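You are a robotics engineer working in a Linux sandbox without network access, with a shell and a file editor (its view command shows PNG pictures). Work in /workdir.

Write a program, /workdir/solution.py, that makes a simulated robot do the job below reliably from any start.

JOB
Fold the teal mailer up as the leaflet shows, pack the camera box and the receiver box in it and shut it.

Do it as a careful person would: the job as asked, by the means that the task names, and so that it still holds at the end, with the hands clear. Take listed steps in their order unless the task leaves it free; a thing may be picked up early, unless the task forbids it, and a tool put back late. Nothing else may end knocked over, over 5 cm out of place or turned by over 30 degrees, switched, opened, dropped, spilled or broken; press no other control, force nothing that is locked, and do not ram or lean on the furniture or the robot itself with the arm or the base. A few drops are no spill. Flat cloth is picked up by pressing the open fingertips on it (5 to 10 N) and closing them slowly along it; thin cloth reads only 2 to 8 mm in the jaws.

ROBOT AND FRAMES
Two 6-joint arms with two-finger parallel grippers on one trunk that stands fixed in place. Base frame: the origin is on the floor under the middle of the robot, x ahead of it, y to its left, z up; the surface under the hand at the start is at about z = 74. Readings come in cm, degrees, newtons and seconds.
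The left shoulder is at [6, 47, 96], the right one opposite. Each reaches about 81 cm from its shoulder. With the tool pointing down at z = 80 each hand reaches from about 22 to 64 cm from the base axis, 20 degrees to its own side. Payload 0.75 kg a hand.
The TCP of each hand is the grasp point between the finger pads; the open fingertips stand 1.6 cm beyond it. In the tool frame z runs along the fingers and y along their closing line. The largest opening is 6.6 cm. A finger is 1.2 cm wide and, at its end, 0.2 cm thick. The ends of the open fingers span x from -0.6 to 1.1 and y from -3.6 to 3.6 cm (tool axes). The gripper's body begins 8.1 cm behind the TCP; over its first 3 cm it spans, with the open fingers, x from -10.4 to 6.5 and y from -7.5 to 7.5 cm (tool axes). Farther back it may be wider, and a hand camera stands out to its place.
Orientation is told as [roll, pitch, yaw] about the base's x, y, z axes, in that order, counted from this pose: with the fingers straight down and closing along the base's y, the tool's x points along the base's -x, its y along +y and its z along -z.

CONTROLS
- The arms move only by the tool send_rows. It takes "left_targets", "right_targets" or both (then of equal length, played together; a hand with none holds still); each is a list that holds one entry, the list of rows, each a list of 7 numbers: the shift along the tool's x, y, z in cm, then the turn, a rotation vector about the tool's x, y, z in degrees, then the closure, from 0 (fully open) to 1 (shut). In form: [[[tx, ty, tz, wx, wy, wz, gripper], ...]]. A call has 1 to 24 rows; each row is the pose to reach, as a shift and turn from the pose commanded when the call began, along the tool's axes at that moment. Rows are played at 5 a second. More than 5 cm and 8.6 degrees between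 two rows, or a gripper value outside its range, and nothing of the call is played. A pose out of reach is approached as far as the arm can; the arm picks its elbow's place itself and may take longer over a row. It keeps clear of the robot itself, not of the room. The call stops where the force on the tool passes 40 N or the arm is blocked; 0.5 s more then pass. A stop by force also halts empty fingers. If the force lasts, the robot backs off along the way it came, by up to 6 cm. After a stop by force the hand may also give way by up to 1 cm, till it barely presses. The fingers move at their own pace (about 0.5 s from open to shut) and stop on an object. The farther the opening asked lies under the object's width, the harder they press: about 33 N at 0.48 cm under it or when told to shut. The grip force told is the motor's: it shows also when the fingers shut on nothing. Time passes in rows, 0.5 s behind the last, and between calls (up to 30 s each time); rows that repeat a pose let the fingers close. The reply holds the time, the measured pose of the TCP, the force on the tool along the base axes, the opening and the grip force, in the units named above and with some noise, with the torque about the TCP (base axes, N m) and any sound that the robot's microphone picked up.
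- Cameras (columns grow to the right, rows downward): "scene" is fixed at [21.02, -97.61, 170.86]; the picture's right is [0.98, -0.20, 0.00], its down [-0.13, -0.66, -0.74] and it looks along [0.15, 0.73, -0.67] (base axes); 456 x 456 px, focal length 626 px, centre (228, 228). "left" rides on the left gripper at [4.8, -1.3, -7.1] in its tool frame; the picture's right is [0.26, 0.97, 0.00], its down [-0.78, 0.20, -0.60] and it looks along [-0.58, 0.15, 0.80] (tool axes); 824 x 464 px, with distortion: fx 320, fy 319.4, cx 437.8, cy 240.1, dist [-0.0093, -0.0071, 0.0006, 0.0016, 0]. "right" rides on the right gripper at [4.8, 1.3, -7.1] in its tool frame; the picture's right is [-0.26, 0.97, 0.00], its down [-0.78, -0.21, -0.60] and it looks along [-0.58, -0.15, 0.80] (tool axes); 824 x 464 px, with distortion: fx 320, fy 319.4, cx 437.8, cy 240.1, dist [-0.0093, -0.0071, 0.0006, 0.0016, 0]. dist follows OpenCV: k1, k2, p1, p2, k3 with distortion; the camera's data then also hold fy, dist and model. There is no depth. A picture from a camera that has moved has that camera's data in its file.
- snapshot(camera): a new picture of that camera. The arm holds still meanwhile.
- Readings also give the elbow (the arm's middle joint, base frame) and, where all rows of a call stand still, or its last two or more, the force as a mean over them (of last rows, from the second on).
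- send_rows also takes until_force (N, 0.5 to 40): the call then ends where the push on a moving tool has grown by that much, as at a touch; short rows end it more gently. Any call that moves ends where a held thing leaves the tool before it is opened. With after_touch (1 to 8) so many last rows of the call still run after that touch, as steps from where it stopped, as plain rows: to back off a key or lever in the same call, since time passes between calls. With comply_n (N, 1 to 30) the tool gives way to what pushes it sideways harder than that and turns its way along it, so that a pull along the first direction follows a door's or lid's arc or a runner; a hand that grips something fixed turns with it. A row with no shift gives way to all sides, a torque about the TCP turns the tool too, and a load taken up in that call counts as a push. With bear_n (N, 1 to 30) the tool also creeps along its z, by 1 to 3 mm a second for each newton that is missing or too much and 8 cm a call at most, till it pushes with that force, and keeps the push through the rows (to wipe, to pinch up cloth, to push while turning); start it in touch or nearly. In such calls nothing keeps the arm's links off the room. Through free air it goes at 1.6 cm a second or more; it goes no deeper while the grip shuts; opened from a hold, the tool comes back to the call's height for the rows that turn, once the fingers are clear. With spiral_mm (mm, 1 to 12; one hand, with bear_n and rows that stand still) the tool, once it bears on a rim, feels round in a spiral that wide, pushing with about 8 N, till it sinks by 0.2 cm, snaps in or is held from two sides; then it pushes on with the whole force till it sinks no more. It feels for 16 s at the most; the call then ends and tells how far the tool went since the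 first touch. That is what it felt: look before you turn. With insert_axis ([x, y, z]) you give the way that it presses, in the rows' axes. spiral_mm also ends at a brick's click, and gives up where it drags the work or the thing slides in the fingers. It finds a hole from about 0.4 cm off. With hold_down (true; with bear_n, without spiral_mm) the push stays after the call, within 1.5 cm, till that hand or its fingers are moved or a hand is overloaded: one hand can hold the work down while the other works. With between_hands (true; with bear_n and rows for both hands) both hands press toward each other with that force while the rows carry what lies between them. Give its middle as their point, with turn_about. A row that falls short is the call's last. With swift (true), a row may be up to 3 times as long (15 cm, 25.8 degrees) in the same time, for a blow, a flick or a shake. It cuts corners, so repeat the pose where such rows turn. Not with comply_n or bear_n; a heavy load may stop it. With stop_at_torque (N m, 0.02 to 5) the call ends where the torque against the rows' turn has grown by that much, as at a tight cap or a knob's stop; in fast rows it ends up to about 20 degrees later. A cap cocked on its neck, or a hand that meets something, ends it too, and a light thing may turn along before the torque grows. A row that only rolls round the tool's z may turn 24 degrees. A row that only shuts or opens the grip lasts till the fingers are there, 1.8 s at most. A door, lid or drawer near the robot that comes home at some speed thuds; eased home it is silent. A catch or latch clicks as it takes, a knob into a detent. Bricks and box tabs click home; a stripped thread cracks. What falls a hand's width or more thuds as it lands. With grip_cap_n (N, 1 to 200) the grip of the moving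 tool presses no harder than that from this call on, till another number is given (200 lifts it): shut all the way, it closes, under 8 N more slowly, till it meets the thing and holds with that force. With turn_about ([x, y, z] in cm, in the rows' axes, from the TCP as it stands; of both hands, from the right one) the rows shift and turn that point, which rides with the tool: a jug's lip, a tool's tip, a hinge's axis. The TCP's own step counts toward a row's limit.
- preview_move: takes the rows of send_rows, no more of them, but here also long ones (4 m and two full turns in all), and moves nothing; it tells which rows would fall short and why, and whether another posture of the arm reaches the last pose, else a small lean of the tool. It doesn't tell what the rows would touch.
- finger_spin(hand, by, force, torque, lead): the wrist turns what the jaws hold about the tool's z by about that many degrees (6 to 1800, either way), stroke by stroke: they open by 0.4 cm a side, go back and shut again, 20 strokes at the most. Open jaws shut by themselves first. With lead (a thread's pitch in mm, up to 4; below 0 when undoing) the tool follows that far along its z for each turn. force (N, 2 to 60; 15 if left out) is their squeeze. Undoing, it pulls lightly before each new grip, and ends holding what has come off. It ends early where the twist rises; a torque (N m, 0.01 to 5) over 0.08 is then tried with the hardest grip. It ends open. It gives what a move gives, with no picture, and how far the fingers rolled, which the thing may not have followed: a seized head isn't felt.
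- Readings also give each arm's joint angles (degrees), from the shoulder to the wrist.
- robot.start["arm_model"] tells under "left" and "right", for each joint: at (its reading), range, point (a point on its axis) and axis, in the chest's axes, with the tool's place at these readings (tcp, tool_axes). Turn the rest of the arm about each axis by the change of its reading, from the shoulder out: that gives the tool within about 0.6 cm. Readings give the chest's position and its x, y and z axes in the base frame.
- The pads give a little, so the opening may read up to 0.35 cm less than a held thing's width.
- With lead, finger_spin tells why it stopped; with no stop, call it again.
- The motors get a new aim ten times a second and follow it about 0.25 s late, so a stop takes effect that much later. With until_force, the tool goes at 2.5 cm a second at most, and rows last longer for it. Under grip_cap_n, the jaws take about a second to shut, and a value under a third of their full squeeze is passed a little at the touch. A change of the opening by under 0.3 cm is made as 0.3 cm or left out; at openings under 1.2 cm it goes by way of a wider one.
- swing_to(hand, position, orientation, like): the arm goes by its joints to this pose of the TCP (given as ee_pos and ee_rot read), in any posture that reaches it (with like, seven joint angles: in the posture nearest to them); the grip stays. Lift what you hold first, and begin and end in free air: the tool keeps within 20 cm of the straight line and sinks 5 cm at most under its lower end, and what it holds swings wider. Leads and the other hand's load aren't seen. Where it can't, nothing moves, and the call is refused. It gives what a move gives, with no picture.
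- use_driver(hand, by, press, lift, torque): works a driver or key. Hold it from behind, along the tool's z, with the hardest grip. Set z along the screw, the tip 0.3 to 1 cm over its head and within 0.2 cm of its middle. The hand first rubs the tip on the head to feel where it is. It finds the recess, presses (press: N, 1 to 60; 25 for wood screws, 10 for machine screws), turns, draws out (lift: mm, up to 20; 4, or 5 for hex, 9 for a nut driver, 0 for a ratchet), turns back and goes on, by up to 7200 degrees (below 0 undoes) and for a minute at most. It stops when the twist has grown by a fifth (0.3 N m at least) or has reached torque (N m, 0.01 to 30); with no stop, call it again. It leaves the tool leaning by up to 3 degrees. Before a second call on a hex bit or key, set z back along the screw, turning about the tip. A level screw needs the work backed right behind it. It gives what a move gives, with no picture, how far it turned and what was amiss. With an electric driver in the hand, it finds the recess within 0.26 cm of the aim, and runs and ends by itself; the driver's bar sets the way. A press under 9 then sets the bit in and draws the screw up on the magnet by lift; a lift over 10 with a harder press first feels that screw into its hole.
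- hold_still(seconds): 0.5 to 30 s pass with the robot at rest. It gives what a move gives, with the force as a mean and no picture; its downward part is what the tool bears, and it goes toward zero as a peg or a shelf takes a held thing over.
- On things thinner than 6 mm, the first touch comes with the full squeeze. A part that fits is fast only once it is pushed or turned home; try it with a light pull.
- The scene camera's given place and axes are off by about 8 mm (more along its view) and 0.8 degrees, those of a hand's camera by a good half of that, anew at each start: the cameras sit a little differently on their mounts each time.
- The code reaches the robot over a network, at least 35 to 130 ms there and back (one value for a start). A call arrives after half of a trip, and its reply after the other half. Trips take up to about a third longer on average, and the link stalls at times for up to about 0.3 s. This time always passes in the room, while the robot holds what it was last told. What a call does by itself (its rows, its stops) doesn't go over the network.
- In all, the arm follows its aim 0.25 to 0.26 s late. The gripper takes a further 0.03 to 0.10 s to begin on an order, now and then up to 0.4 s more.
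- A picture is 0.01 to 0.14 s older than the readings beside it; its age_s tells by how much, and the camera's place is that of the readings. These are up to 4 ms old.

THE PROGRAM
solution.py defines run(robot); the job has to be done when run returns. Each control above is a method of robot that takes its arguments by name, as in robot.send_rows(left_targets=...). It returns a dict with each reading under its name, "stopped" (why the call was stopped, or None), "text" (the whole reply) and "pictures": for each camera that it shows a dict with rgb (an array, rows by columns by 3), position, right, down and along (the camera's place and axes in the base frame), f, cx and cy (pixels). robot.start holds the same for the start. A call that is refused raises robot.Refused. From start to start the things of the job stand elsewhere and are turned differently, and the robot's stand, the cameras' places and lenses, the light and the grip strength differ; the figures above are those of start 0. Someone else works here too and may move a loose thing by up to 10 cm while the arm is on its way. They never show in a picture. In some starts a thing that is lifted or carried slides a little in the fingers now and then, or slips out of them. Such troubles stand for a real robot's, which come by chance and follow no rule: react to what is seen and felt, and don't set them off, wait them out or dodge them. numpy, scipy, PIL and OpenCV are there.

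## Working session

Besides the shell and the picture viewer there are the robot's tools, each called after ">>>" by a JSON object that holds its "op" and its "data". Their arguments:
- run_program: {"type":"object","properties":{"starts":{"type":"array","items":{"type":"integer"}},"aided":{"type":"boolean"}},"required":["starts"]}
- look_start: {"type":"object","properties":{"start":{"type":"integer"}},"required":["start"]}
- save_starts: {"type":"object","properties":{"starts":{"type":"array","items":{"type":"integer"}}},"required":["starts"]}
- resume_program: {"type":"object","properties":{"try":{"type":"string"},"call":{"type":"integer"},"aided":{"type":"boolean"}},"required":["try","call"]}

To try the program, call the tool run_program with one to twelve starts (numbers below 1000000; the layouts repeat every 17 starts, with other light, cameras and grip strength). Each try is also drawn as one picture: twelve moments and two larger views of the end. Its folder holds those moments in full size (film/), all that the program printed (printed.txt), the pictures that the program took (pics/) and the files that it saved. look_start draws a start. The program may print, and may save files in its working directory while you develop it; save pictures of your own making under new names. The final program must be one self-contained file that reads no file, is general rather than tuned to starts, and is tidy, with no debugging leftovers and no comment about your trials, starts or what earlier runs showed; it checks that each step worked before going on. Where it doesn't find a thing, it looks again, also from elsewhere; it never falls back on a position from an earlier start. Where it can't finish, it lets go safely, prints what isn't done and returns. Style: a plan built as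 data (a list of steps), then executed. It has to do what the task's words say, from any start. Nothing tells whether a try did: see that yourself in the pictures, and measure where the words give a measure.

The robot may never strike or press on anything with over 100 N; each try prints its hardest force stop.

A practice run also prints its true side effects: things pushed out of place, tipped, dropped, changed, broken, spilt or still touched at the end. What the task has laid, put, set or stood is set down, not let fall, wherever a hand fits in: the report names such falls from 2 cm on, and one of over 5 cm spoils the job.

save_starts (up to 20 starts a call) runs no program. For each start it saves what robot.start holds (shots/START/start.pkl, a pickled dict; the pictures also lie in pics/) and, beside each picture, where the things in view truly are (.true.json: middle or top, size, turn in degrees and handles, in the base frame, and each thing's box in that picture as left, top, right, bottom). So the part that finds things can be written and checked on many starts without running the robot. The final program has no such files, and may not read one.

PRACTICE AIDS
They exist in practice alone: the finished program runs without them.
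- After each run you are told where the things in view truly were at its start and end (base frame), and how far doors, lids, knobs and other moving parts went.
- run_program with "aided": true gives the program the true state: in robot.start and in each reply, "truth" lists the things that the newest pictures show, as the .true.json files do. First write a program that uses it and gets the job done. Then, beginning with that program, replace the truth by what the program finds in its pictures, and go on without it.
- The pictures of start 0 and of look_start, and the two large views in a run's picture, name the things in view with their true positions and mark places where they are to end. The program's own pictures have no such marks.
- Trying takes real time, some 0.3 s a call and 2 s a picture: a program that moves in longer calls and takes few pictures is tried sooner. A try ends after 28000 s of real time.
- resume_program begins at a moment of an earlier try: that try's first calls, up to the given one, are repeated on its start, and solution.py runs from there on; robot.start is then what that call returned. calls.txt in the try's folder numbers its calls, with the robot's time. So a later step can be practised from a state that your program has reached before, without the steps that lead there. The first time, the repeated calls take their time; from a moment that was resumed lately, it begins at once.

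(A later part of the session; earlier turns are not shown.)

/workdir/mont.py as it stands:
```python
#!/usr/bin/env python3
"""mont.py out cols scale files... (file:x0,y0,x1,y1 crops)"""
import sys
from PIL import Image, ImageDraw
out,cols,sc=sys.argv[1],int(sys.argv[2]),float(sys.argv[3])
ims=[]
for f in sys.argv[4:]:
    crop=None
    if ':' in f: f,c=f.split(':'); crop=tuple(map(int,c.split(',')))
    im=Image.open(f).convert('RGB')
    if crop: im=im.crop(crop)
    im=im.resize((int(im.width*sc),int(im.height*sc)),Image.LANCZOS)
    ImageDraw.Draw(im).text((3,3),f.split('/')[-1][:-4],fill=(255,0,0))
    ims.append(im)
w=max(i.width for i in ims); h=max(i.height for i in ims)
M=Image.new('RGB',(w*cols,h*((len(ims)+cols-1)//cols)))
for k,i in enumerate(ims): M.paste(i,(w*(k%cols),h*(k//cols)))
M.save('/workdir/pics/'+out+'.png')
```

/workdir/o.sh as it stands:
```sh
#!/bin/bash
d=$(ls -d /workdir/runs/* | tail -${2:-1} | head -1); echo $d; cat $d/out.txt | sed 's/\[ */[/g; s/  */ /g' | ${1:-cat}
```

>>> {"op": "resume_program", "data": {"try": "027_start6", "call": 43, "aided": true}}

```text
start 6: the program ran to its end; ended at 187 s after 63 calls; force stops 1, the hardest at 40 N; side effects: parcel is still touched; picture: runs/028_start6/film.png
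truly, at the start (base frame, cm): teal mailer middle [33.6, 1.6, 74.1], turned -104.0 degrees; camera box middle [30.4, 32.8, 75.0], turned 107.0 degrees; teal mailer inside top [34.0, 1.5, 74.3], turned -104.0 degrees; receiver box middle [32.2, -37.0, 74.9], turned 0.0 degrees; teal mailer right wall top middle [29.7, -13.9, 74.1], turned to 0.0 degrees (shut 90.0, open 0.0); teal mailer right outer wall middle [30.5, -10.5, 74.1], turned to -0.0 degrees (shut 90.0, open 0.0); teal mailer right inner wall middle [28.8, -17.2, 74.1], turned to 0.0 degrees (shut 90.0, open 0.0); teal mailer right back ear middle [39.2, -11.7, 74.1], turned to 0.0 degrees (shut 90.0, open 0.0); teal mailer right front ear middle [22.4, -7.4, 74.1], turned to -0.0 degrees (shut 90.0, open 0.0); teal mailer left outer wall middle [36.7, 13.7, 74.1], turned to -0.0 degrees (shut 90.0, open 0.0); teal mailer left front ear middle [28.0, 14.9, 74.1], turned to -0.0 degrees (shut 90.0, open 0.0); teal mailer left wall top middle [37.5, 17.1, 74.1], turned to 0.0 degrees (shut 90.0, open 0.0); teal mailer right lid wing middle [48.0, -12.9, 74.1], turned to 0.0 degrees (shut 90.0, open 0.0); teal mailer back wall middle [42.1, -0.6, 74.1], turned to -0.0 degrees (shut 90.0, open 0.0); teal mailer left inner wall middle [38.4, 20.4, 74.1], turned to 0.0 degrees (shut 90.0, open 0.0); teal mailer front wall middle [25.1, 3.8, 74.1], turned to 0.0 degrees (shut 90.0, open 0.0)
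truly, at the end (base frame, cm): teal mailer middle [42.5, 26.5, 75.4], turned -9.0 degrees; camera box middle [30.4, 32.8, 75.0], turned 107.0 degrees; teal mailer inside top [42.6, 26.9, 75.7], turned -9.0 degrees; receiver box middle [32.2, -37.0, 74.9], turned 0.0 degrees; teal mailer front wall middle [41.2, 18.0, 74.3], turned to 16.6 degrees (shut 90.0, open 0.0); teal mailer left front ear middle [29.9, 19.9, 74.3], turned to 0.0 degrees (shut 90.0, open 0.0); teal mailer left outer wall middle [30.2, 28.4, 75.8], turned to 6.6 degrees (shut 90.0, open 0.0); teal mailer left wall top middle [26.7, 28.8, 76.2], turned to -0.4 degrees (shut 90.0, open 0.0); teal mailer right front ear middle [52.6, 16.4, 74.4], turned to 1.1 degrees (shut 90.0, open 0.0); teal mailer back wall middle [43.8, 35.0, 77.4], turned to -0.8 degrees (shut 90.0, open 0.0); teal mailer left inner wall middle [23.3, 29.2, 76.5], turned to -0.5 degrees (shut 90.0, open 0.0); teal mailer left back ear middle [32.4, 36.6, 77.4], turned to -0.0 degrees (shut 90.0, open 0.0); teal mailer right outer wall middle [54.9, 24.6, 75.6], turned to 2.3 degrees (shut 90.0, open 0.0); teal mailer right wall top middle [58.3, 24.1, 75.7], turned to 1.1 degrees (shut 90.0, open 0.0); teal mailer right back ear middle [55.1, 33.1, 77.4], turned to 0.8 degrees (shut 90.0, open 0.0); teal mailer right inner wall middle [61.7, 23.5, 76.0], turned to 1.2 degrees (shut 90.0, open 0.0)
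truly, parts that move: teal mailer right wall top turns from 90 (shut) to 0 (open) degrees: 0 at the start, 0 to 1.4 on the way, 1.1 at the end; teal mailer right outer wall turns from 90 (shut) to 0 (open) degrees: -0 at the start, -0.1 to 2.3 on the way, 2.3 at the end; teal mailer right inner wall turns from 90 (shut) to 0 (open) degrees: 0 at the start, 0 to 1.4 on the way, 1.2 at the end; teal mailer right back ear turns from 90 (shut) to 0 (open) degrees: 0 at the start, 0 to 0.8 on the way, 0.8 at the end; teal mailer right front ear turns from 90 (shut) to 0 (open) degrees: -0 at the start, -0 to 1.2 on the way, 1.1 at the end; teal mailer left outer wall turns from 90 (shut) to 0 (open) degrees: -0 at the start, -1.7 to 7 on the way, 6.6 at the end; teal mailer left front ear turns from 90 (shut) to 0 (open) degrees: -0 at the start, -0.1 to 0.1 on the way, 0 at the end; teal mailer left wall top turns from 90 (shut) to 0 (open) degrees: 0 at the start, -0.4 to 0.5 on the way, -0.4 at the end
```

```bash
cd /workdir && ./o.sh
```

```text
/workdir/runs/028_start6
50 slid l tip[-2.4 12.9 0.4] e[0.1 -0.6 0.1] F[7 -1 6] w0.00/22 Rt=1 M=(31.2,0.0,74.2,-3.0,0)
50 slid r tip[-2.7 13.8 0.2] e[-0.2 0.3 -0.1] F[1 -6 7] w0.00/22 
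51 slid M=(31.1,0.0,74.2,-3.0,0)
60 rolled l tip[18.4 10.5 1.6] e[-0.1 0. -0.2] F[-2 3 18] w4.79/0 M=(31.3,0.0,74.2,-3.0,0)
62 peeled l tip[18.6 10.8 8.4] e[0.1 0.3 -0.4] F[2 -2 -5] w6.61/0 M=(31.5,-0.2,74.2,-4.0,0)
MARK wing call 62 t=106 
74 in l tip[18.3 13.5 0.4] e[0. 0.5 0.2] F[-7 5 4] w6.61/0 M=(31.5,-0.1,74.1,-4.0,0)
75 in l tip[17.7 10.8 0.5] e[-0.6 -0.4 0.2] F[-8 3 3] w6.61/0 M=(31.6,-0.2,74.1,-4.0,0)
76 up l tip[15.9 10.7 6.7] e[-0.7 -0.3 0.1] F[6 -3 -5] w6.61/0 
77 up l tip[11.2 10.9 11.1] e[-0.6 -0. -0.1] F[7 -3 -4] w6.61/0 Rt=0
78 up l tip[5. 11.1 12.9] e[-0.5 0.1 0.1] F[7 -2 -4] w6.61/0 
79 out l tip[14.9 16.8 8.6] e[-0.4 -0.2 0.2] F[7 -3 -5] w6.61/0 
88 slid l tip[-1.6 14. 0.4] e[0.9 0.5 0.1] F[-6 5 5] w0.00/22 Rt=1 M=(36.9,0.2,74.1,-1.0,0)
88 slid r tip[-2.3 13.7 0.2] e[0.2 0.2 -0.1] F[-8 2 8] w0.00/22 
MARK B45 call 90 t=157 
97 rolled l tip[-7.9 4.3 2.7] e[-0.1 0.2 -0. ] F[-8 5 26] w6.12/9 F=49 M=(36.8,0.2,74.1,-1.0,0)
99 peeled l tip[-7.4 4.4 9.6] e[0.3 0.4 -0.1] F[8 -9 -5] w6.61/0 F=20 M=(37.3,0.4,79.7,0.0,11)
 NOTE 106 stopped in row 4 (left hand) : the force on the tool passed its limit at 40 N (the readings are from after the stop); the commanded
 STOP 106 stopped in row 4 (left hand): the force on the tool passed its limit at 40 N (the readings are from after the stop); the commanded pose is now the measured one
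EXC Trouble('a move was cut short: stopped in row 4 (left hand): the force on the tool passed its limit at 40 N (the readings are from after the stop); the commanded pose is now the measured one') [('run', 11), ('peel', 668), ('go', 587), ('move', 260), ('play', 236)]
```

```bash
cd /workdir && ls runs/028_start6/film; tail -14 runs/028_start6/calls.txt | cut -c1-150; python3 mont.py m 3 0.9 $(ls runs/028_start6/film/* | tail -4 | head -3); python3 -c "
from PIL import Image; print(Image.open('/workdir/pics/m.png').size)"
```

```text
00_0s.png
01_15s.png
02_35s.png
03_49s.png
04_69s.png
05_78s.png
06_95s.png
07_106s.png
08_126s.png
09_144s.png
10_171s.png
11_187s.png
93 163.0 s send_rows
94 163.8 s send_rows
95 166.0 s send_rows
96 167.3 s send_rows
97 171.5 s send_rows
98 173.0 s send_rows
99 174.7 s send_rows
100 178.8 s send_rows
101 180.2 s send_rows
102 180.9 s send_rows
103 181.7 s send_rows
104 182.4 s send_rows
105 184.8 s send_rows
106 186.8 s send_rows
(1728, 360)
```

View /workdir/pics/m.png

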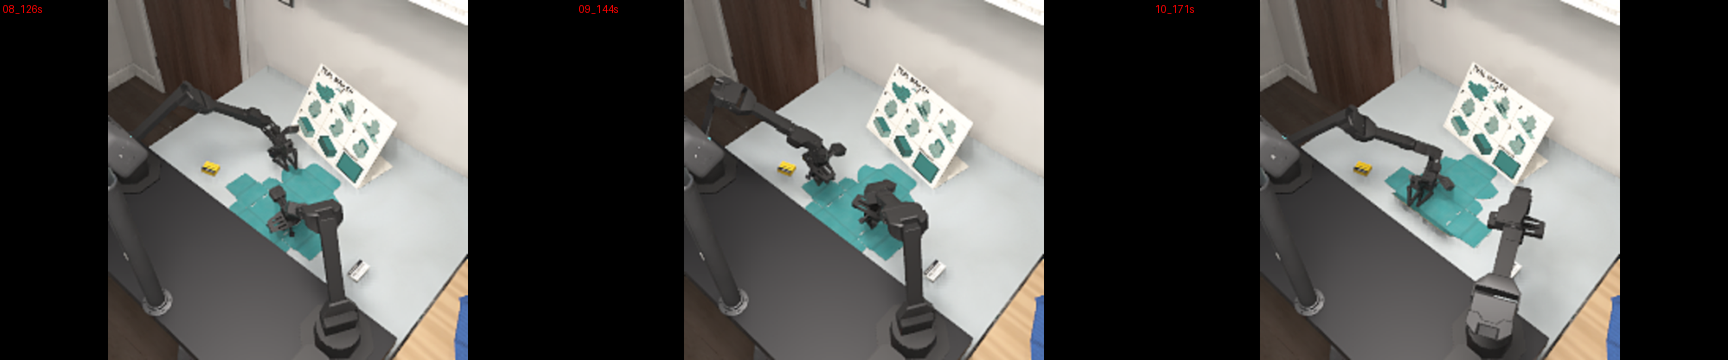

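```bash
cd /workdir && ls && cat src/a_base.py
```

```text
__pycache__
build.py
cl.py
dev.py
fake.py
harness.py
lib.py
mont.py
o.sh
old
pics
runs
shots
sim.py
solution.py
src
st3.py
start0
t1.py
t2.py
vis.py
work.py
"""Fold the teal mailer, pack the camera box and the receiver box in it and shut it.

Lengths are in cm, angles in degrees, forces in newtons.  The mailer frame has its origin on the
table under the middle of the mailer's floor, X toward the lid, Y to the left and Z up.
"""
from collections import namedtuple

import cv2
import numpy as np
from scipy import ndimage
from scipy.spatial.transform import Rotation

TABLE = 74.0
LEFT, RIGHT = 1, -1
EX, EY, EZ = np.eye(3)


class Trouble(Exception):
    """A move or a look did not go as planned."""


# ---------------------------------------------------------------------------------- geometry

def turn(vector):
    return Rotation.from_rotvec(vector, degrees=True).as_matrix()


def turn_vector(matrix):
    return Rotation.from_matrix(matrix).as_rotvec(degrees=True)


def axis_turn(axis, angle):
    c, s = np.cos(np.radians(angle)), np.sin(np.radians(angle))
    i, j = (axis + 1) % 3, (axis + 2) % 3
    matrix = np.eye(3)
    matrix[i, i], matrix[i, j], matrix[j, i], matrix[j, j] = c, -s, s, c
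    return matrix


def rx(angle):
    return axis_turn(0, angle)


def ry(angle):
    return axis_turn(1, angle)


def rz(angle):
    return axis_turn(2, angle)


def cos(angle):
    return np.cos(np.radians(angle))


def sin(angle):
    return np.sin(np.radians(angle))


def bearing(vector):
    return np.degrees(np.arctan2(vector[1], vector[0]))


def wrap(angle, period=360):
    return (angle + period / 2) % period - period / 2


def vec(*values):
    return np.array(values, float)


def robust_fit(residuals, x, mean, spread, scale, rounds=4):
    """Gauss-Newton with Cauchy weights and a Gaussian prior; returns the fit and its spread."""
    x, prior = np.array(x, float), np.diag(1 / np.asarray(spread, float) ** 2)
    for _ in range(rounds):
        r = residuals(x)
        jacobian = np.array([(residuals(x + d) - r) / 0.01 for d in 0.01 * np.eye(len(x))]).T
        weighted = jacobian / (scale ** 2 + r ** 2)[:, None]
        normal = weighted.T @ jacobian + prior
        x -= np.linalg.solve(normal, weighted.T @ r + prior @ (x - mean))
    return x, np.sqrt(np.diag(np.linalg.inv(normal)))


# -------------------------------------------------------------------------------------- arms

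FINGERS_DOWN = np.diag([-1.0, 1.0, -1.0])
FLANGE = np.array([[0.0, 0.0, 1.0], [0.0, 1.0, 0.0], [-1.0, 0.0, 0.0]])
UPPER_ARM, ELBOW_OFFSET, FOREARM, HAND = 30.594, 11.31, 30.0, 20.0
JOINT_RANGE = np.array([[-175, 175], [-104, 70], [2, 178], [-175, 175], [-105, 126], [-175, 175]])
JOINT_STIFFNESS = vec(66, 210, 210, 40, 150, 10)      # N m per radian
OPEN = 6.6
TIP = vec(0.22, 0, 1.57)                              # between the fingertips, in the tool frame

# A goal for a hand: the tool's point `tip` goes to `point`, with these axes and this opening,
# while the hand pushes with the force `push`.
Goal = namedtuple("Goal", "point axes opening tip push", defaults=(None, TIP, np.zeros(3)))


def tool(heading, lean=0, spin=0):
    """Tool axes with the fingers pointing `lean` off straight down, toward `heading`."""
    return rz(heading) @ ry(-lean) @ FINGERS_DOWN @ rz(spin)


class Arm:
    """Kinematics of one arm, with its calibration and a model of its soft, sticky joints."""

    def __init__(self, side, start):
        self.side, self.name = side, "left" if side == LEFT else "right"
        self.shoulder = np.array(start["chest position"], float) + vec(6, 47 * side, 0)
        axes = Rotation.from_euler("xyz", start[self.name + "_ee_rot"], degrees=True).as_matrix() @ FINGERS_DOWN
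        camera = start["pictures"][self.name]
        self.mount = (axes.T @ np.subtract(camera["position"], start[self.name + "_ee_pos"]),
                      axes.T @ np.array([camera["right"], camera["down"], camera["along"]], float).T)
        self.offsets, self.shift, self.tool_shift = np.zeros(6), np.zeros(3), np.zeros(3)
        self.camera_error = np.zeros(6)
        self.trim, self.slack = np.zeros(6), np.zeros(6)
        self.opening, self.push = OPEN, np.zeros(3)
        self.joints = self.aim = self.command = None

    def chain(self, q):
        """Points on the six joint axes, their directions, and the pose of the tool."""
        waist = rz(-self.side * q[0])
        elbow = self.shoulder + waist @ ry(q[1] + ELBOW_OFFSET) @ EZ * UPPER_ARM
        forearm = waist @ ry(q[1] + q[2] - 90)
        wrist = elbow + forearm[:, 0] * FOREARM
        rolled = forearm @ rx(-self.side * q[3])
        axes = rolled @ ry(q[4]) @ rx(-self.side * q[5]) @ FLANGE
        points = np.array([self.shoulder, self.shoulder, elbow, wrist, wrist, wrist])
        directions = np.array([-self.side * EZ, waist[:, 1], waist[:, 1], -self.side * forearm[:, 0],
                               rolled[:, 1], -self.side * axes[:, 2]])
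        return points, directions, (wrist + HAND * axes[:, 2], axes)

    def read_pose(self, q):
        """The tool's pose as the robot reckons it from its joints."""
        return self.chain(q)[2]

    def true_pose(self, q):
        point, axes = self.read_pose(q + self.offsets)
        return point + self.shift + axes @ self.tool_shift, axes

    def true_mount(self):
        return self.mount[0] + self.camera_error[:3], turn(self.camera_error[3:]) @ self.mount[1]

    def camera_pose(self, q):
        (point, axes), (offset, facing) = self.true_pose(q), self.true_mount()
        return point + axes @ offset, axes @ facing

    def solve(self, point, axes, near):
        """The joint readings nearest to `near` that truly put the tool at this pose."""
        return self.invert(point - self.shift - axes @ self.tool_shift, axes, near + self.offsets) - self.offsets

    def invert(self, point, axes, near):
        """The inverse of read_pose."""
        reach = point - HAND * axes[:, 2] - self.shoulder
        length = np.linalg.norm(reach)
        if length > UPPER_ARM + FOREARM - 0.6:
            raise Trouble("a pose is out of the %s arm's reach" % self.name)
        lift = np.arccos((UPPER_ARM ** 2 + length ** 2 - FOREARM ** 2) / (2 * UPPER_ARM * length))
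        bend = np.arccos((UPPER_ARM ** 2 + FOREARM ** 2 - length ** 2) / (2 * UPPER_ARM * FOREARM))
        q1 = np.degrees(np.arccos(reach[2] / length) - lift) - ELBOW_OFFSET
        q2 = 180 - np.degrees(bend) + ELBOW_OFFSET
        wrist = (rz(bearing(reach)) @ ry(q1 + q2 - 90)).T @ axes @ FLANGE.T
        u, v, w = Rotation.from_matrix(wrist).as_euler("XYX", degrees=True)
        options = [vec(-self.side * bearing(reach), q1, q2, wrap(-self.side * (u + flip)),
                       sign * v, wrap(-self.side * (w + flip))) for sign, flip in ((1, 0), (-1, 180))]
        return min(options, key=lambda q: np.abs(q - near).sum())

    def command_for(self, q, push):
        """The pose to command so that the joints come to q against sag, friction and the push."""
        points, directions, (point, axes) = self.chain(q)
        lever = np.cross(point - 10 * axes[:, 2] - points, -EZ)
        weight = (lever * directions).sum(1)
        sag = vec(0, 0.025, 0.004, 0, 0, 0) * weight
        friction = vec(0.13, 0.08, 0.33, 0.17, 0.18, 0.05) + vec(0, 0.014, 0, 0, 0, 0) * abs(weight)
        torque = (np.cross(point + TIP[2] * axes[:, 2] - points, push) * directions).sum(1) / 100
        self.slack = np.clip(self.slack + (q - self.aim) / 0.15, -1, 1)
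        self.aim, self.push = q, push
        lead = np.degrees(torque / JOINT_STIFFNESS) + friction * self.slack - sag + self.trim
        return self.read_pose(q + lead)

    def at(self, tip=TIP):
        """Where a point of the tool truly is."""
        point, axes = self.true_pose(self.joints)
        return point + axes @ tip

    def aimed(self, tip=TIP):
        """The goal that the hand was last sent to."""
        point, axes = self.true_pose(self.aim)
        return Goal(point + axes @ tip, axes, self.opening, tip, self.push)


class Body:
    """Both arms: turns goals in the base frame into rows and plays them."""

    def __init__(self, robot):
        self.robot = robot
        self.arms = {side: Arm(side, robot.start) for side in (LEFT, RIGHT)}
        self.take(robot.start)
        self.restart()

    def take(self, reply):
        self.reply = reply
        for arm in self.arms.values():
            arm.joints = np.delete(np.array(reply[arm.name + "_joint angles"], float), 2)

    def restart(self):
        """Go on from where the arms are, as the robot does after a stop."""
        for arm in self.arms.values():
            arm.aim, arm.push, arm.trim = arm.joints, np.zeros(3), np.zeros(6)
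            arm.command = arm.read_pose(arm.joints)

    def anchor(self, arm):
        """Give the hand an absolute command, so that the commanded pose is known exactly."""
        arm.command = point, axes = arm.command_for(arm.aim, np.zeros(3))
        angles = Rotation.from_matrix(axes @ FINGERS_DOWN).as_euler("xyz", degrees=True)
        self.take(self.robot.swing_to(hand=arm.name, position=point.tolist(), orientation=angles.tolist(),
                                      like=np.insert(arm.aim, 2, 0).tolist()))

    def play(self, paths, **options):
        """Play equally long lists of (joints, opening, push), one for each moving arm."""
        for first in range(0, len(next(iter(paths.values()))), 24):
            targets = {}
            for arm, path in paths.items():
                origin, axes = arm.command
                rows = []
                for q, arm.opening, push in path[first:first + 24]:
                    arm.command = arm.command_for(q, push)
                    rows.append([*(axes.T @ (arm.command[0] - origin)).tolist(),
                                 *turn_vector(axes.T @ arm.command[1]).tolist(),
                                 float(np.clip(1 - arm.opening / OPEN, 0, 1))])
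                targets[arm.name + "_targets"] = [rows]
            self.take(self.robot.send_rows(**targets, **options))
            short = [key for key, value in self.reply.items() if "out of reach" in key and value]
            if self.reply["stopped"] or short:
                self.restart()
                raise Trouble("a move was cut short: %s" % (self.reply["stopped"] or short[0]))

    @staticmethod
    def trace(arm, goals, step, swing):
        """Rows that lead the tool through the goals in straight lines."""
        q, opening, push, path = arm.aim, arm.opening, arm.push, []
        for goal in goals:
            point, axes = arm.true_pose(q)
            point = point + axes @ goal.tip
            twist = turn_vector(axes.T @ goal.axes)
            width = opening if goal.opening is None else goal.opening
            count = 1 + int(max(np.linalg.norm(goal.point - point) / step, np.linalg.norm(twist) / swing,
                                np.linalg.norm(goal.push - push) / 4) - 1e-3)
            for k in np.arange(1, count + 1) / count:
                turned = axes @ turn(k * twist)
                q = arm.solve(point + k * (goal.point - point) - turned @ goal.tip, turned, q)
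                path.append((q, opening + k * (width - opening), push + k * (goal.push - push)))
            opening, push = width, goal.push
        return path

    def move(self, plans, step=2.0, swing=5.0, dwell=0, **options):
        """Lead each arm in `plans` through its list of goals."""
        paths = {arm: self.trace(arm, goals, step, swing) for arm, goals in plans.items()}
        count = max(map(len, paths.values())) + dwell
        self.play({arm: path + path[-1:] * (count - len(path)) for arm, path in paths.items()}, **options)

    def sweep(self, targets, opening=None):
        """Take each arm to its target joints along a straight line in joint space."""
        def rows_needed(arm, q):
            poses = [arm.read_pose(arm.aim + k * (q - arm.aim)) for k in np.linspace(0, 1, 9)]
            return max(max(np.linalg.norm(b[0] - a[0]) / 3.2, np.linalg.norm(turn_vector(a[1].T @ b[1])) / 6.5)
                       for a, b in zip(poses, poses[1:])) * 8

        count = 1 + int(max(rows_needed(arm, q) for arm, q in targets.items()))
        self.play({arm: [(arm.aim + k / count * (q - arm.aim), arm.opening if opening is None else opening,
                          np.zeros(3)) for k in range(1, count + 1)] for arm, q in targets.items()})

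    def settle(self, *arms, within=0.12):
        """Trim away what is left between aim and reading; for hands in free air only."""
        for _ in range(3):
            off = [arm for arm in arms if np.linalg.norm(arm.at() - arm.aimed().point) > within]
            if not off:
                break
            for arm in off:
                arm.trim = np.clip(arm.trim + 0.9 * (arm.aim - arm.joints), -1.5, 1.5)
            self.play({arm: [(arm.aim, arm.opening, arm.push)] for arm in off})
```

```bash
cd /workdir && cat src/b_model.py src/c_vision.py
```

```text
# ------------------------------------------------------------------------------ the mailer

CARD = 0.3


def arc(x, y, radius, start, end, count):
    return [(x + radius * cos(a), y + radius * sin(a)) for a in np.linspace(start, end, count)]


def mirrored(half):
    return half + [(x, -y) for x, y in reversed(half)]


# A panel of the flat blank: its parent, a point on its crease, the crease's axis, its outline.
Panel = namedtuple("Panel", "parent pivot axis outline")


def blank_panels():
    panels = {
        "floor": Panel(None, (0, 0), EZ, mirrored([(-5.65, 9.33), (5.65, 9.33)])),
        "front": Panel("floor", (-5.65, 0), EY,
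                       mirrored(arc(-11.9, 0, 1, 15, 90, 4) + [(-11.9, 8.97), (-5.65, 8.97)])),
        "back": Panel("floor", (5.65, 0), -EY, mirrored([(5.65, 8.97), (11.95, 8.97)])),
        "lid": Panel("back", (11.95, 0), -EY, mirrored([(11.95, 8.2), (23.0, 8.2)])),
        "tuck": Panel("lid", (23.0, 0), -EY, mirrored([(23.0, 7.7)] + arc(26.55, 5.7, 2, 90, 0, 4))),
    }
    ear = [(5.97, 8.97), (6.03, 13.6), (6.3, 14.15), (10.25, 14.15), (11.55, 11.7), (11.7, 8.97)]
    wing = [(12.1, 8.2), (12.6, 9.75), (13.55, 11.15), (15.05, 12.5), (16.8, 13.55), (20.4, 13.55), (22.15, 8.2)]
    for side in (LEFT, RIGHT):
        for name, parent, crease, outline in (
                ("front ear", "front", 9.0, [(-x, y) for x, y in ear]),
                ("back ear", "back", 9.0, ear),
                ("wing", "lid", 8.17, wing),
                ("outer", "floor", 9.33, [(-5.8, 9.33), (-5.8, 15.63), (5.8, 15.63), (5.8, 9.33)]),
                ("top", ("outer", side), 15.63, [(-5.33, 15.63), (-5.33, 16.3), (5.33, 16.3), (5.33, 15.63)]),
                ("inner", ("top", side), 16.3, [(-5.33, 16.3), (-5.13, 22.43), (5.13, 22.43), (5.33, 16.3)])):
            panels[name, side] = Panel(parent, (0, side * crease), side * EX, [(x, side * y) for x, y in outline])
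    return panels


PANELS = blank_panels()


class Mailer:
    """Where the mailer lies (x, y, yaw) and how far each panel is folded."""

    def __init__(self, place, folds=None):
        self.place = np.array(place, float)
        self.folds = {name: 0.0 for name in PANELS} if folds is None else dict(folds)

    @property
    def axes(self):
        return rz(self.place[2])

    def to_base(self, points):
        return np.asarray(points, float) @ self.axes.T + vec(*self.place[:2], TABLE)

    def from_base(self, points):
        return (np.asarray(points, float) - vec(*self.place[:2], TABLE)) @ self.axes

    def frames(self):
        """For each panel, the turn and shift that take the flat blank's points to the base frame."""
        frames = {None: (self.axes, vec(*self.place[:2], TABLE))}
        for name, panel in PANELS.items():
            axes, origin = frames[panel.parent]
            pivot, index = vec(*panel.pivot, CARD / 2), int(np.abs(panel.axis).argmax())
            folded = axes @ axis_turn(index, panel.axis[index] * self.folds[name])
            frames[name] = folded, origin + (axes - folded) @ pivot
        return frames


def edge_samples(outline, step=0.6, margin=0.3):
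    """Points along an outline, and the outward normal at each."""
    corners = np.array(outline, float)
    following = np.roll(corners, -1, 0)
    sense = np.sign((corners[:, 0] * following[:, 1] - corners[:, 1] * following[:, 0]).sum())
    points, normals = [], []
    for a, b in zip(corners, following):
        length = np.linalg.norm(b - a)
        count = int((length - 2 * margin) / step + 1) if length > 2 * margin else 0
        along = (b - a) / length
        for k in range(count):
            points.append((a + b) / 2 + along * step * (k - (count - 1) / 2))
            normals.append(sense * vec(along[1], -along[0]))
    return np.array(points), np.array(normals)


def free_edges():
    """Samples of all cut edges: the panel of each, its point and its normal in the flat blank."""
    owners, points, normals = [], [], []
    shapes = {name: np.array(panel.outline, np.float32) for name, panel in PANELS.items()}
    for name, panel in PANELS.items():
        joined = [other for other in PANELS if name == PANELS[other].parent or other == panel.parent]
        for point, normal in zip(*edge_samples(panel.outline)):
            beyond = tuple(point + 0.1 * normal)
            if all(cv2.pointPolygonTest(shapes[other], beyond, False) < 0 for other in joined):
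                owners.append(list(PANELS).index(name))
                points.append([*point, 0])
                normals.append([*normal, 0])
    return np.array(owners), np.array(points), np.array(normals)


EDGE_OWNER, EDGE_POINT, EDGE_NORMAL = free_edges()


# ------------------------------------------------------------------------------------ vision

class View:
    """A picture, what its colours say, and where its camera is."""

    def __init__(self, picture, arm=None):
        self.lens = (picture["f"], picture.get("fy", picture["f"]), picture["cx"] - 0.5, picture["cy"] - 0.5)
        self.distortion = picture.get("dist", np.zeros(5))
        self.origin = np.array(picture["position"], float)
        self.axes = np.array([picture["right"], picture["down"], picture["along"]], float).T
        if arm:
            axes = self.axes @ arm.mount[1].T
            self.joints = arm.invert(self.origin - axes @ arm.mount[0], axes, arm.joints)
            self.origin, self.axes = arm.camera_pose(self.joints)
        self.rgb = cv2.GaussianBlur(np.asarray(picture["rgb"], np.float32), (0, 0), 0.7)
        red, green, blue = cv2.split(self.rgb)
        self.light = self.rgb.mean(2)
        self.tint = green - red
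        teal = (self.tint > 0.3 * self.light) & (self.tint > 14) & (blue - red > 0.5 * self.tint) & (blue < 1.35 * green)
        plain = (self.tint < 0.15 * self.light) & (self.light > 85)
        self.evidence = teal.astype(np.float32) - plain

    def project(self, points, pose=None):
        origin, axes = pose or (self.origin, self.axes)
        local = (np.asarray(points, float) - origin) @ axes
        depth = np.maximum(local[..., 2], 1e-3)
        x, y = local[..., 0] / depth, local[..., 1] / depth
        k1, k2, p1, p2, k3 = self.distortion
        r = np.minimum(x * x + y * y, 4)
        gain = 1 + k1 * r + k2 * r ** 2 + k3 * r ** 3
        x, y = (x * gain + 2 * p1 * x * y + p2 * (r + 2 * x * x), y * gain + p1 * (r + 2 * y * y) + 2 * p2 * x * y)
        fx, fy, cx, cy = self.lens
        return np.stack([fx * x + cx, fy * y + cy], -1)

    def moved(self, error):
        """The camera's pose after a shift and a turn in its own axes."""
        return self.origin + self.axes @ error[:3], self.axes @ turn(error[3:])


def sample(image, pixels):
    pixels = np.clip(pixels, -9999, 9999).astype(np.float32)
    return cv2.remap(image, pixels[..., 0], pixels[..., 1], cv2.INTER_LINEAR)


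def stack_frames(mailer):
    frames = mailer.frames()
    return np.array([frames[name][0] for name in PANELS]), np.array([frames[name][1] for name in PANELS])


def place_points(mailer, owners, points):
    axes, origins = stack_frames(mailer)
    return np.einsum("nij,nj->ni", axes[owners], points) + origins[owners]


# Edge samples of the mailer matched in a picture: their panels, their points in the flat blank,
# the pixels where they were found and the edges' normals there.
Matches = namedtuple("Matches", "owners points pixels normals")


def match_outline(view, mailer, reach, pose=None):
    """Look for the step from teal to table within `reach` pixels of each cut edge."""
    origin, axes = pose or (view.origin, view.axes)
    turns, origins = stack_frames(mailer)
    inside_seen = ((origin - origins) * turns[:, :, 2]).sum(1) > CARD / 2
    flat = EDGE_POINT + np.outer(inside_seen[EDGE_OWNER] * CARD, EZ)
    points, outward, along = (place_points(mailer, EDGE_OWNER, flat + 0.05 * step)
                              for step in (0, EDGE_NORMAL, np.cross(EDGE_NORMAL, EZ)))
    pixels = view.project(points, pose)
    normals = (view.project(along, pose) - pixels)[:, ::-1] * vec(-1, 1)
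    normals /= np.linalg.norm(normals, axis=1)[:, None] + 1e-9
    normals *= np.sign(((view.project(outward, pose) - pixels) * normals).sum(1))[:, None]
    steps = np.arange(-reach - 5, reach + 5.1, 0.5)
    lines = pixels[:, None] + normals[:, None] * steps[None, :, None]
    tint, evidence = sample(view.tint, lines), sample(view.evidence, lines)
    drop = tint[:, 8:-12] - tint[:, 12:-8]
    score = np.where((evidence[:, 4:-16] > 0.5) & (evidence[:, 20:] < -0.5), drop, 0)
    rows = np.arange(len(points))
    best = np.argmax(score * np.exp(-0.5 * (steps[10:-10] / reach) ** 2), 1).clip(1, drop.shape[1] - 2)
    a, b, c = drop[rows, best - 1], drop[rows, best], drop[rows, best + 1]
    found = steps[10:-10][best] + 0.5 * np.clip(0.5 * (a - c) / np.minimum(a - 2 * b + c, -1e-3), -1, 1)
    good = (score[rows, best] > 6) & ((points - origin) @ axes[:, 2] > 2)
    return Matches(EDGE_OWNER[good], flat[good], (pixels + normals * found[:, None])[good], normals[good])


def misfit(view, matches, points, pose=None):
    """How many pixels each matched edge lies from where `points` would show."""
    return ((view.project(points, pose) - matches.pixels) * matches.normals).sum(1)


def find_blank(view, centre=(36, 0, 0), shift=24, yaw=90, cell=0.5):
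    """The best place of the flat blank near `centre`, and the share of its area that confirms it."""
    half = 32
    span = np.arange(-shift - half, shift + half + cell / 2, cell)
    x, y = np.meshgrid(centre[0] + span, centre[1] + span, indexing="ij")
    grid = np.stack([x, y, np.full_like(x, TABLE + CARD)], -1)
    ground = sample(view.evidence, view.project(grid)) * ((grid - view.origin) @ view.axes[:, 2] > 2)
    size, best = int(2 * half / cell) + 1, (-np.inf, None)
    for angle in centre[2] + np.arange(-yaw, yaw + 1, 2):
        shape = np.zeros((size, size), np.uint8)
        for panel in PANELS.values():
            corners = (np.array(panel.outline) @ rz(angle)[:2, :2].T + half)[:, ::-1] / cell
            cv2.fillPoly(shape, [np.round(corners * 16).astype(np.int32)], 1, shift=4)
        rim = cv2.dilate(shape, np.ones((9, 9), np.uint8)) - shape
        scores = cv2.matchTemplate(ground.astype(np.float32), shape.astype(np.float32) - rim, cv2.TM_CCORR)
        i, j = np.unravel_index(scores.argmax(), scores.shape)
        if scores[i, j] / (shape.sum() + rim.sum()) > best[0]:
            best = (scores[i, j] / (shape.sum() + rim.sum()),
                    vec(centre[0] - shift + i * cell, centre[1] - shift + j * cell, angle))
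    return best[1], best[0]


def locate_camera(view, mailer, start=np.zeros(6), reaches=(24, 12, 6, 3, 3)):
    """The correction of the camera's pose that fits the mailer's outline, and the matches."""
    error = start
    for reach in reaches:
        matches = match_outline(view, mailer, reach, view.moved(error))
        points = place_points(mailer, matches.owners, matches.points)
        if len(points) < 25:
            return None, None
        error, _ = robust_fit(lambda e: misfit(view, matches, points, view.moved(e)),
                              error, start, [2] * 3 + [3] * 3, reach / 3)
    if np.median(np.abs(misfit(view, matches, points, view.moved(error)))) > 0.8:
        return None, None
    return error, matches


def fingertip_pixels(views, mount):
    """The two fingertips' corners in pictures of one open hand, whose camera is at `mount`."""
    light = np.percentile([view.rgb.max(2) for view in views], 80, axis=0)
    middle, far = views[0].project([TIP, 100 * EZ], mount)
    dark = ndimage.binary_opening(light < 0.35 * np.median(light[:100]) + 30)
    labels, _ = ndimage.label(dark)
    fingers = np.argwhere(np.isin(labels, labels[-2:][dark[-2:]]))[:, ::-1].astype(float)
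    across = (fingers - middle) @ vec(far[1] - middle[1], middle[0] - far[0])
    tips = []
    for half in (fingers[across > 0], fingers[across < 0]):
        distance = np.linalg.norm(half - far, axis=1)
        tips.append(half[distance < distance.min() + 1].mean(0))
    return np.array(tips)


FINGER_CORNERS = np.array([[0.68, -3.33, 1.55], [0.68, 3.33, 1.55]])


def calibrate(shots, mailer):
    """Fit the arms' joint offsets, their cameras' mounts and the blank's place to pictures of it.

    `shots` lists (view, matches) for each arm.  Returns the typical misfit in pixels."""
    tips = {arm: fingertip_pixels([view for view, _ in own], arm.mount) for arm, own in shots.items()}

    def residuals(x):
        mailer.place, result = x[:3], []
        for (arm, own), values in zip(shots.items(), x[3:].reshape(2, 18)):
            arm.offsets, arm.shift, arm.tool_shift, arm.camera_error = np.split(values, [6, 9, 12])
            result.append((own[0][0].project(FINGER_CORNERS, arm.true_mount()) - tips[arm]).ravel())
            result += [misfit(view, matches, mailer.to_base(matches.points), arm.camera_pose(view.joints)) / 3
                       for view, matches in own if matches is not None]
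        return np.concatenate(result)

    mean = np.r_[mailer.place, np.zeros(36)]
    spread = [3, 3, 5] + 2 * ([1, 1, 1, 2.5, 2.5, 2.5] + [0.3] * 3 + [0.1] * 3 + [0.7] * 3 + [0.5] * 3)
    x = mean
    for scale in (20, 5, 1.5, 0.7):
        x, _ = robust_fit(residuals, x, mean, spread, scale, rounds=2)
    return 3 * np.median(np.abs(residuals(x)))
```

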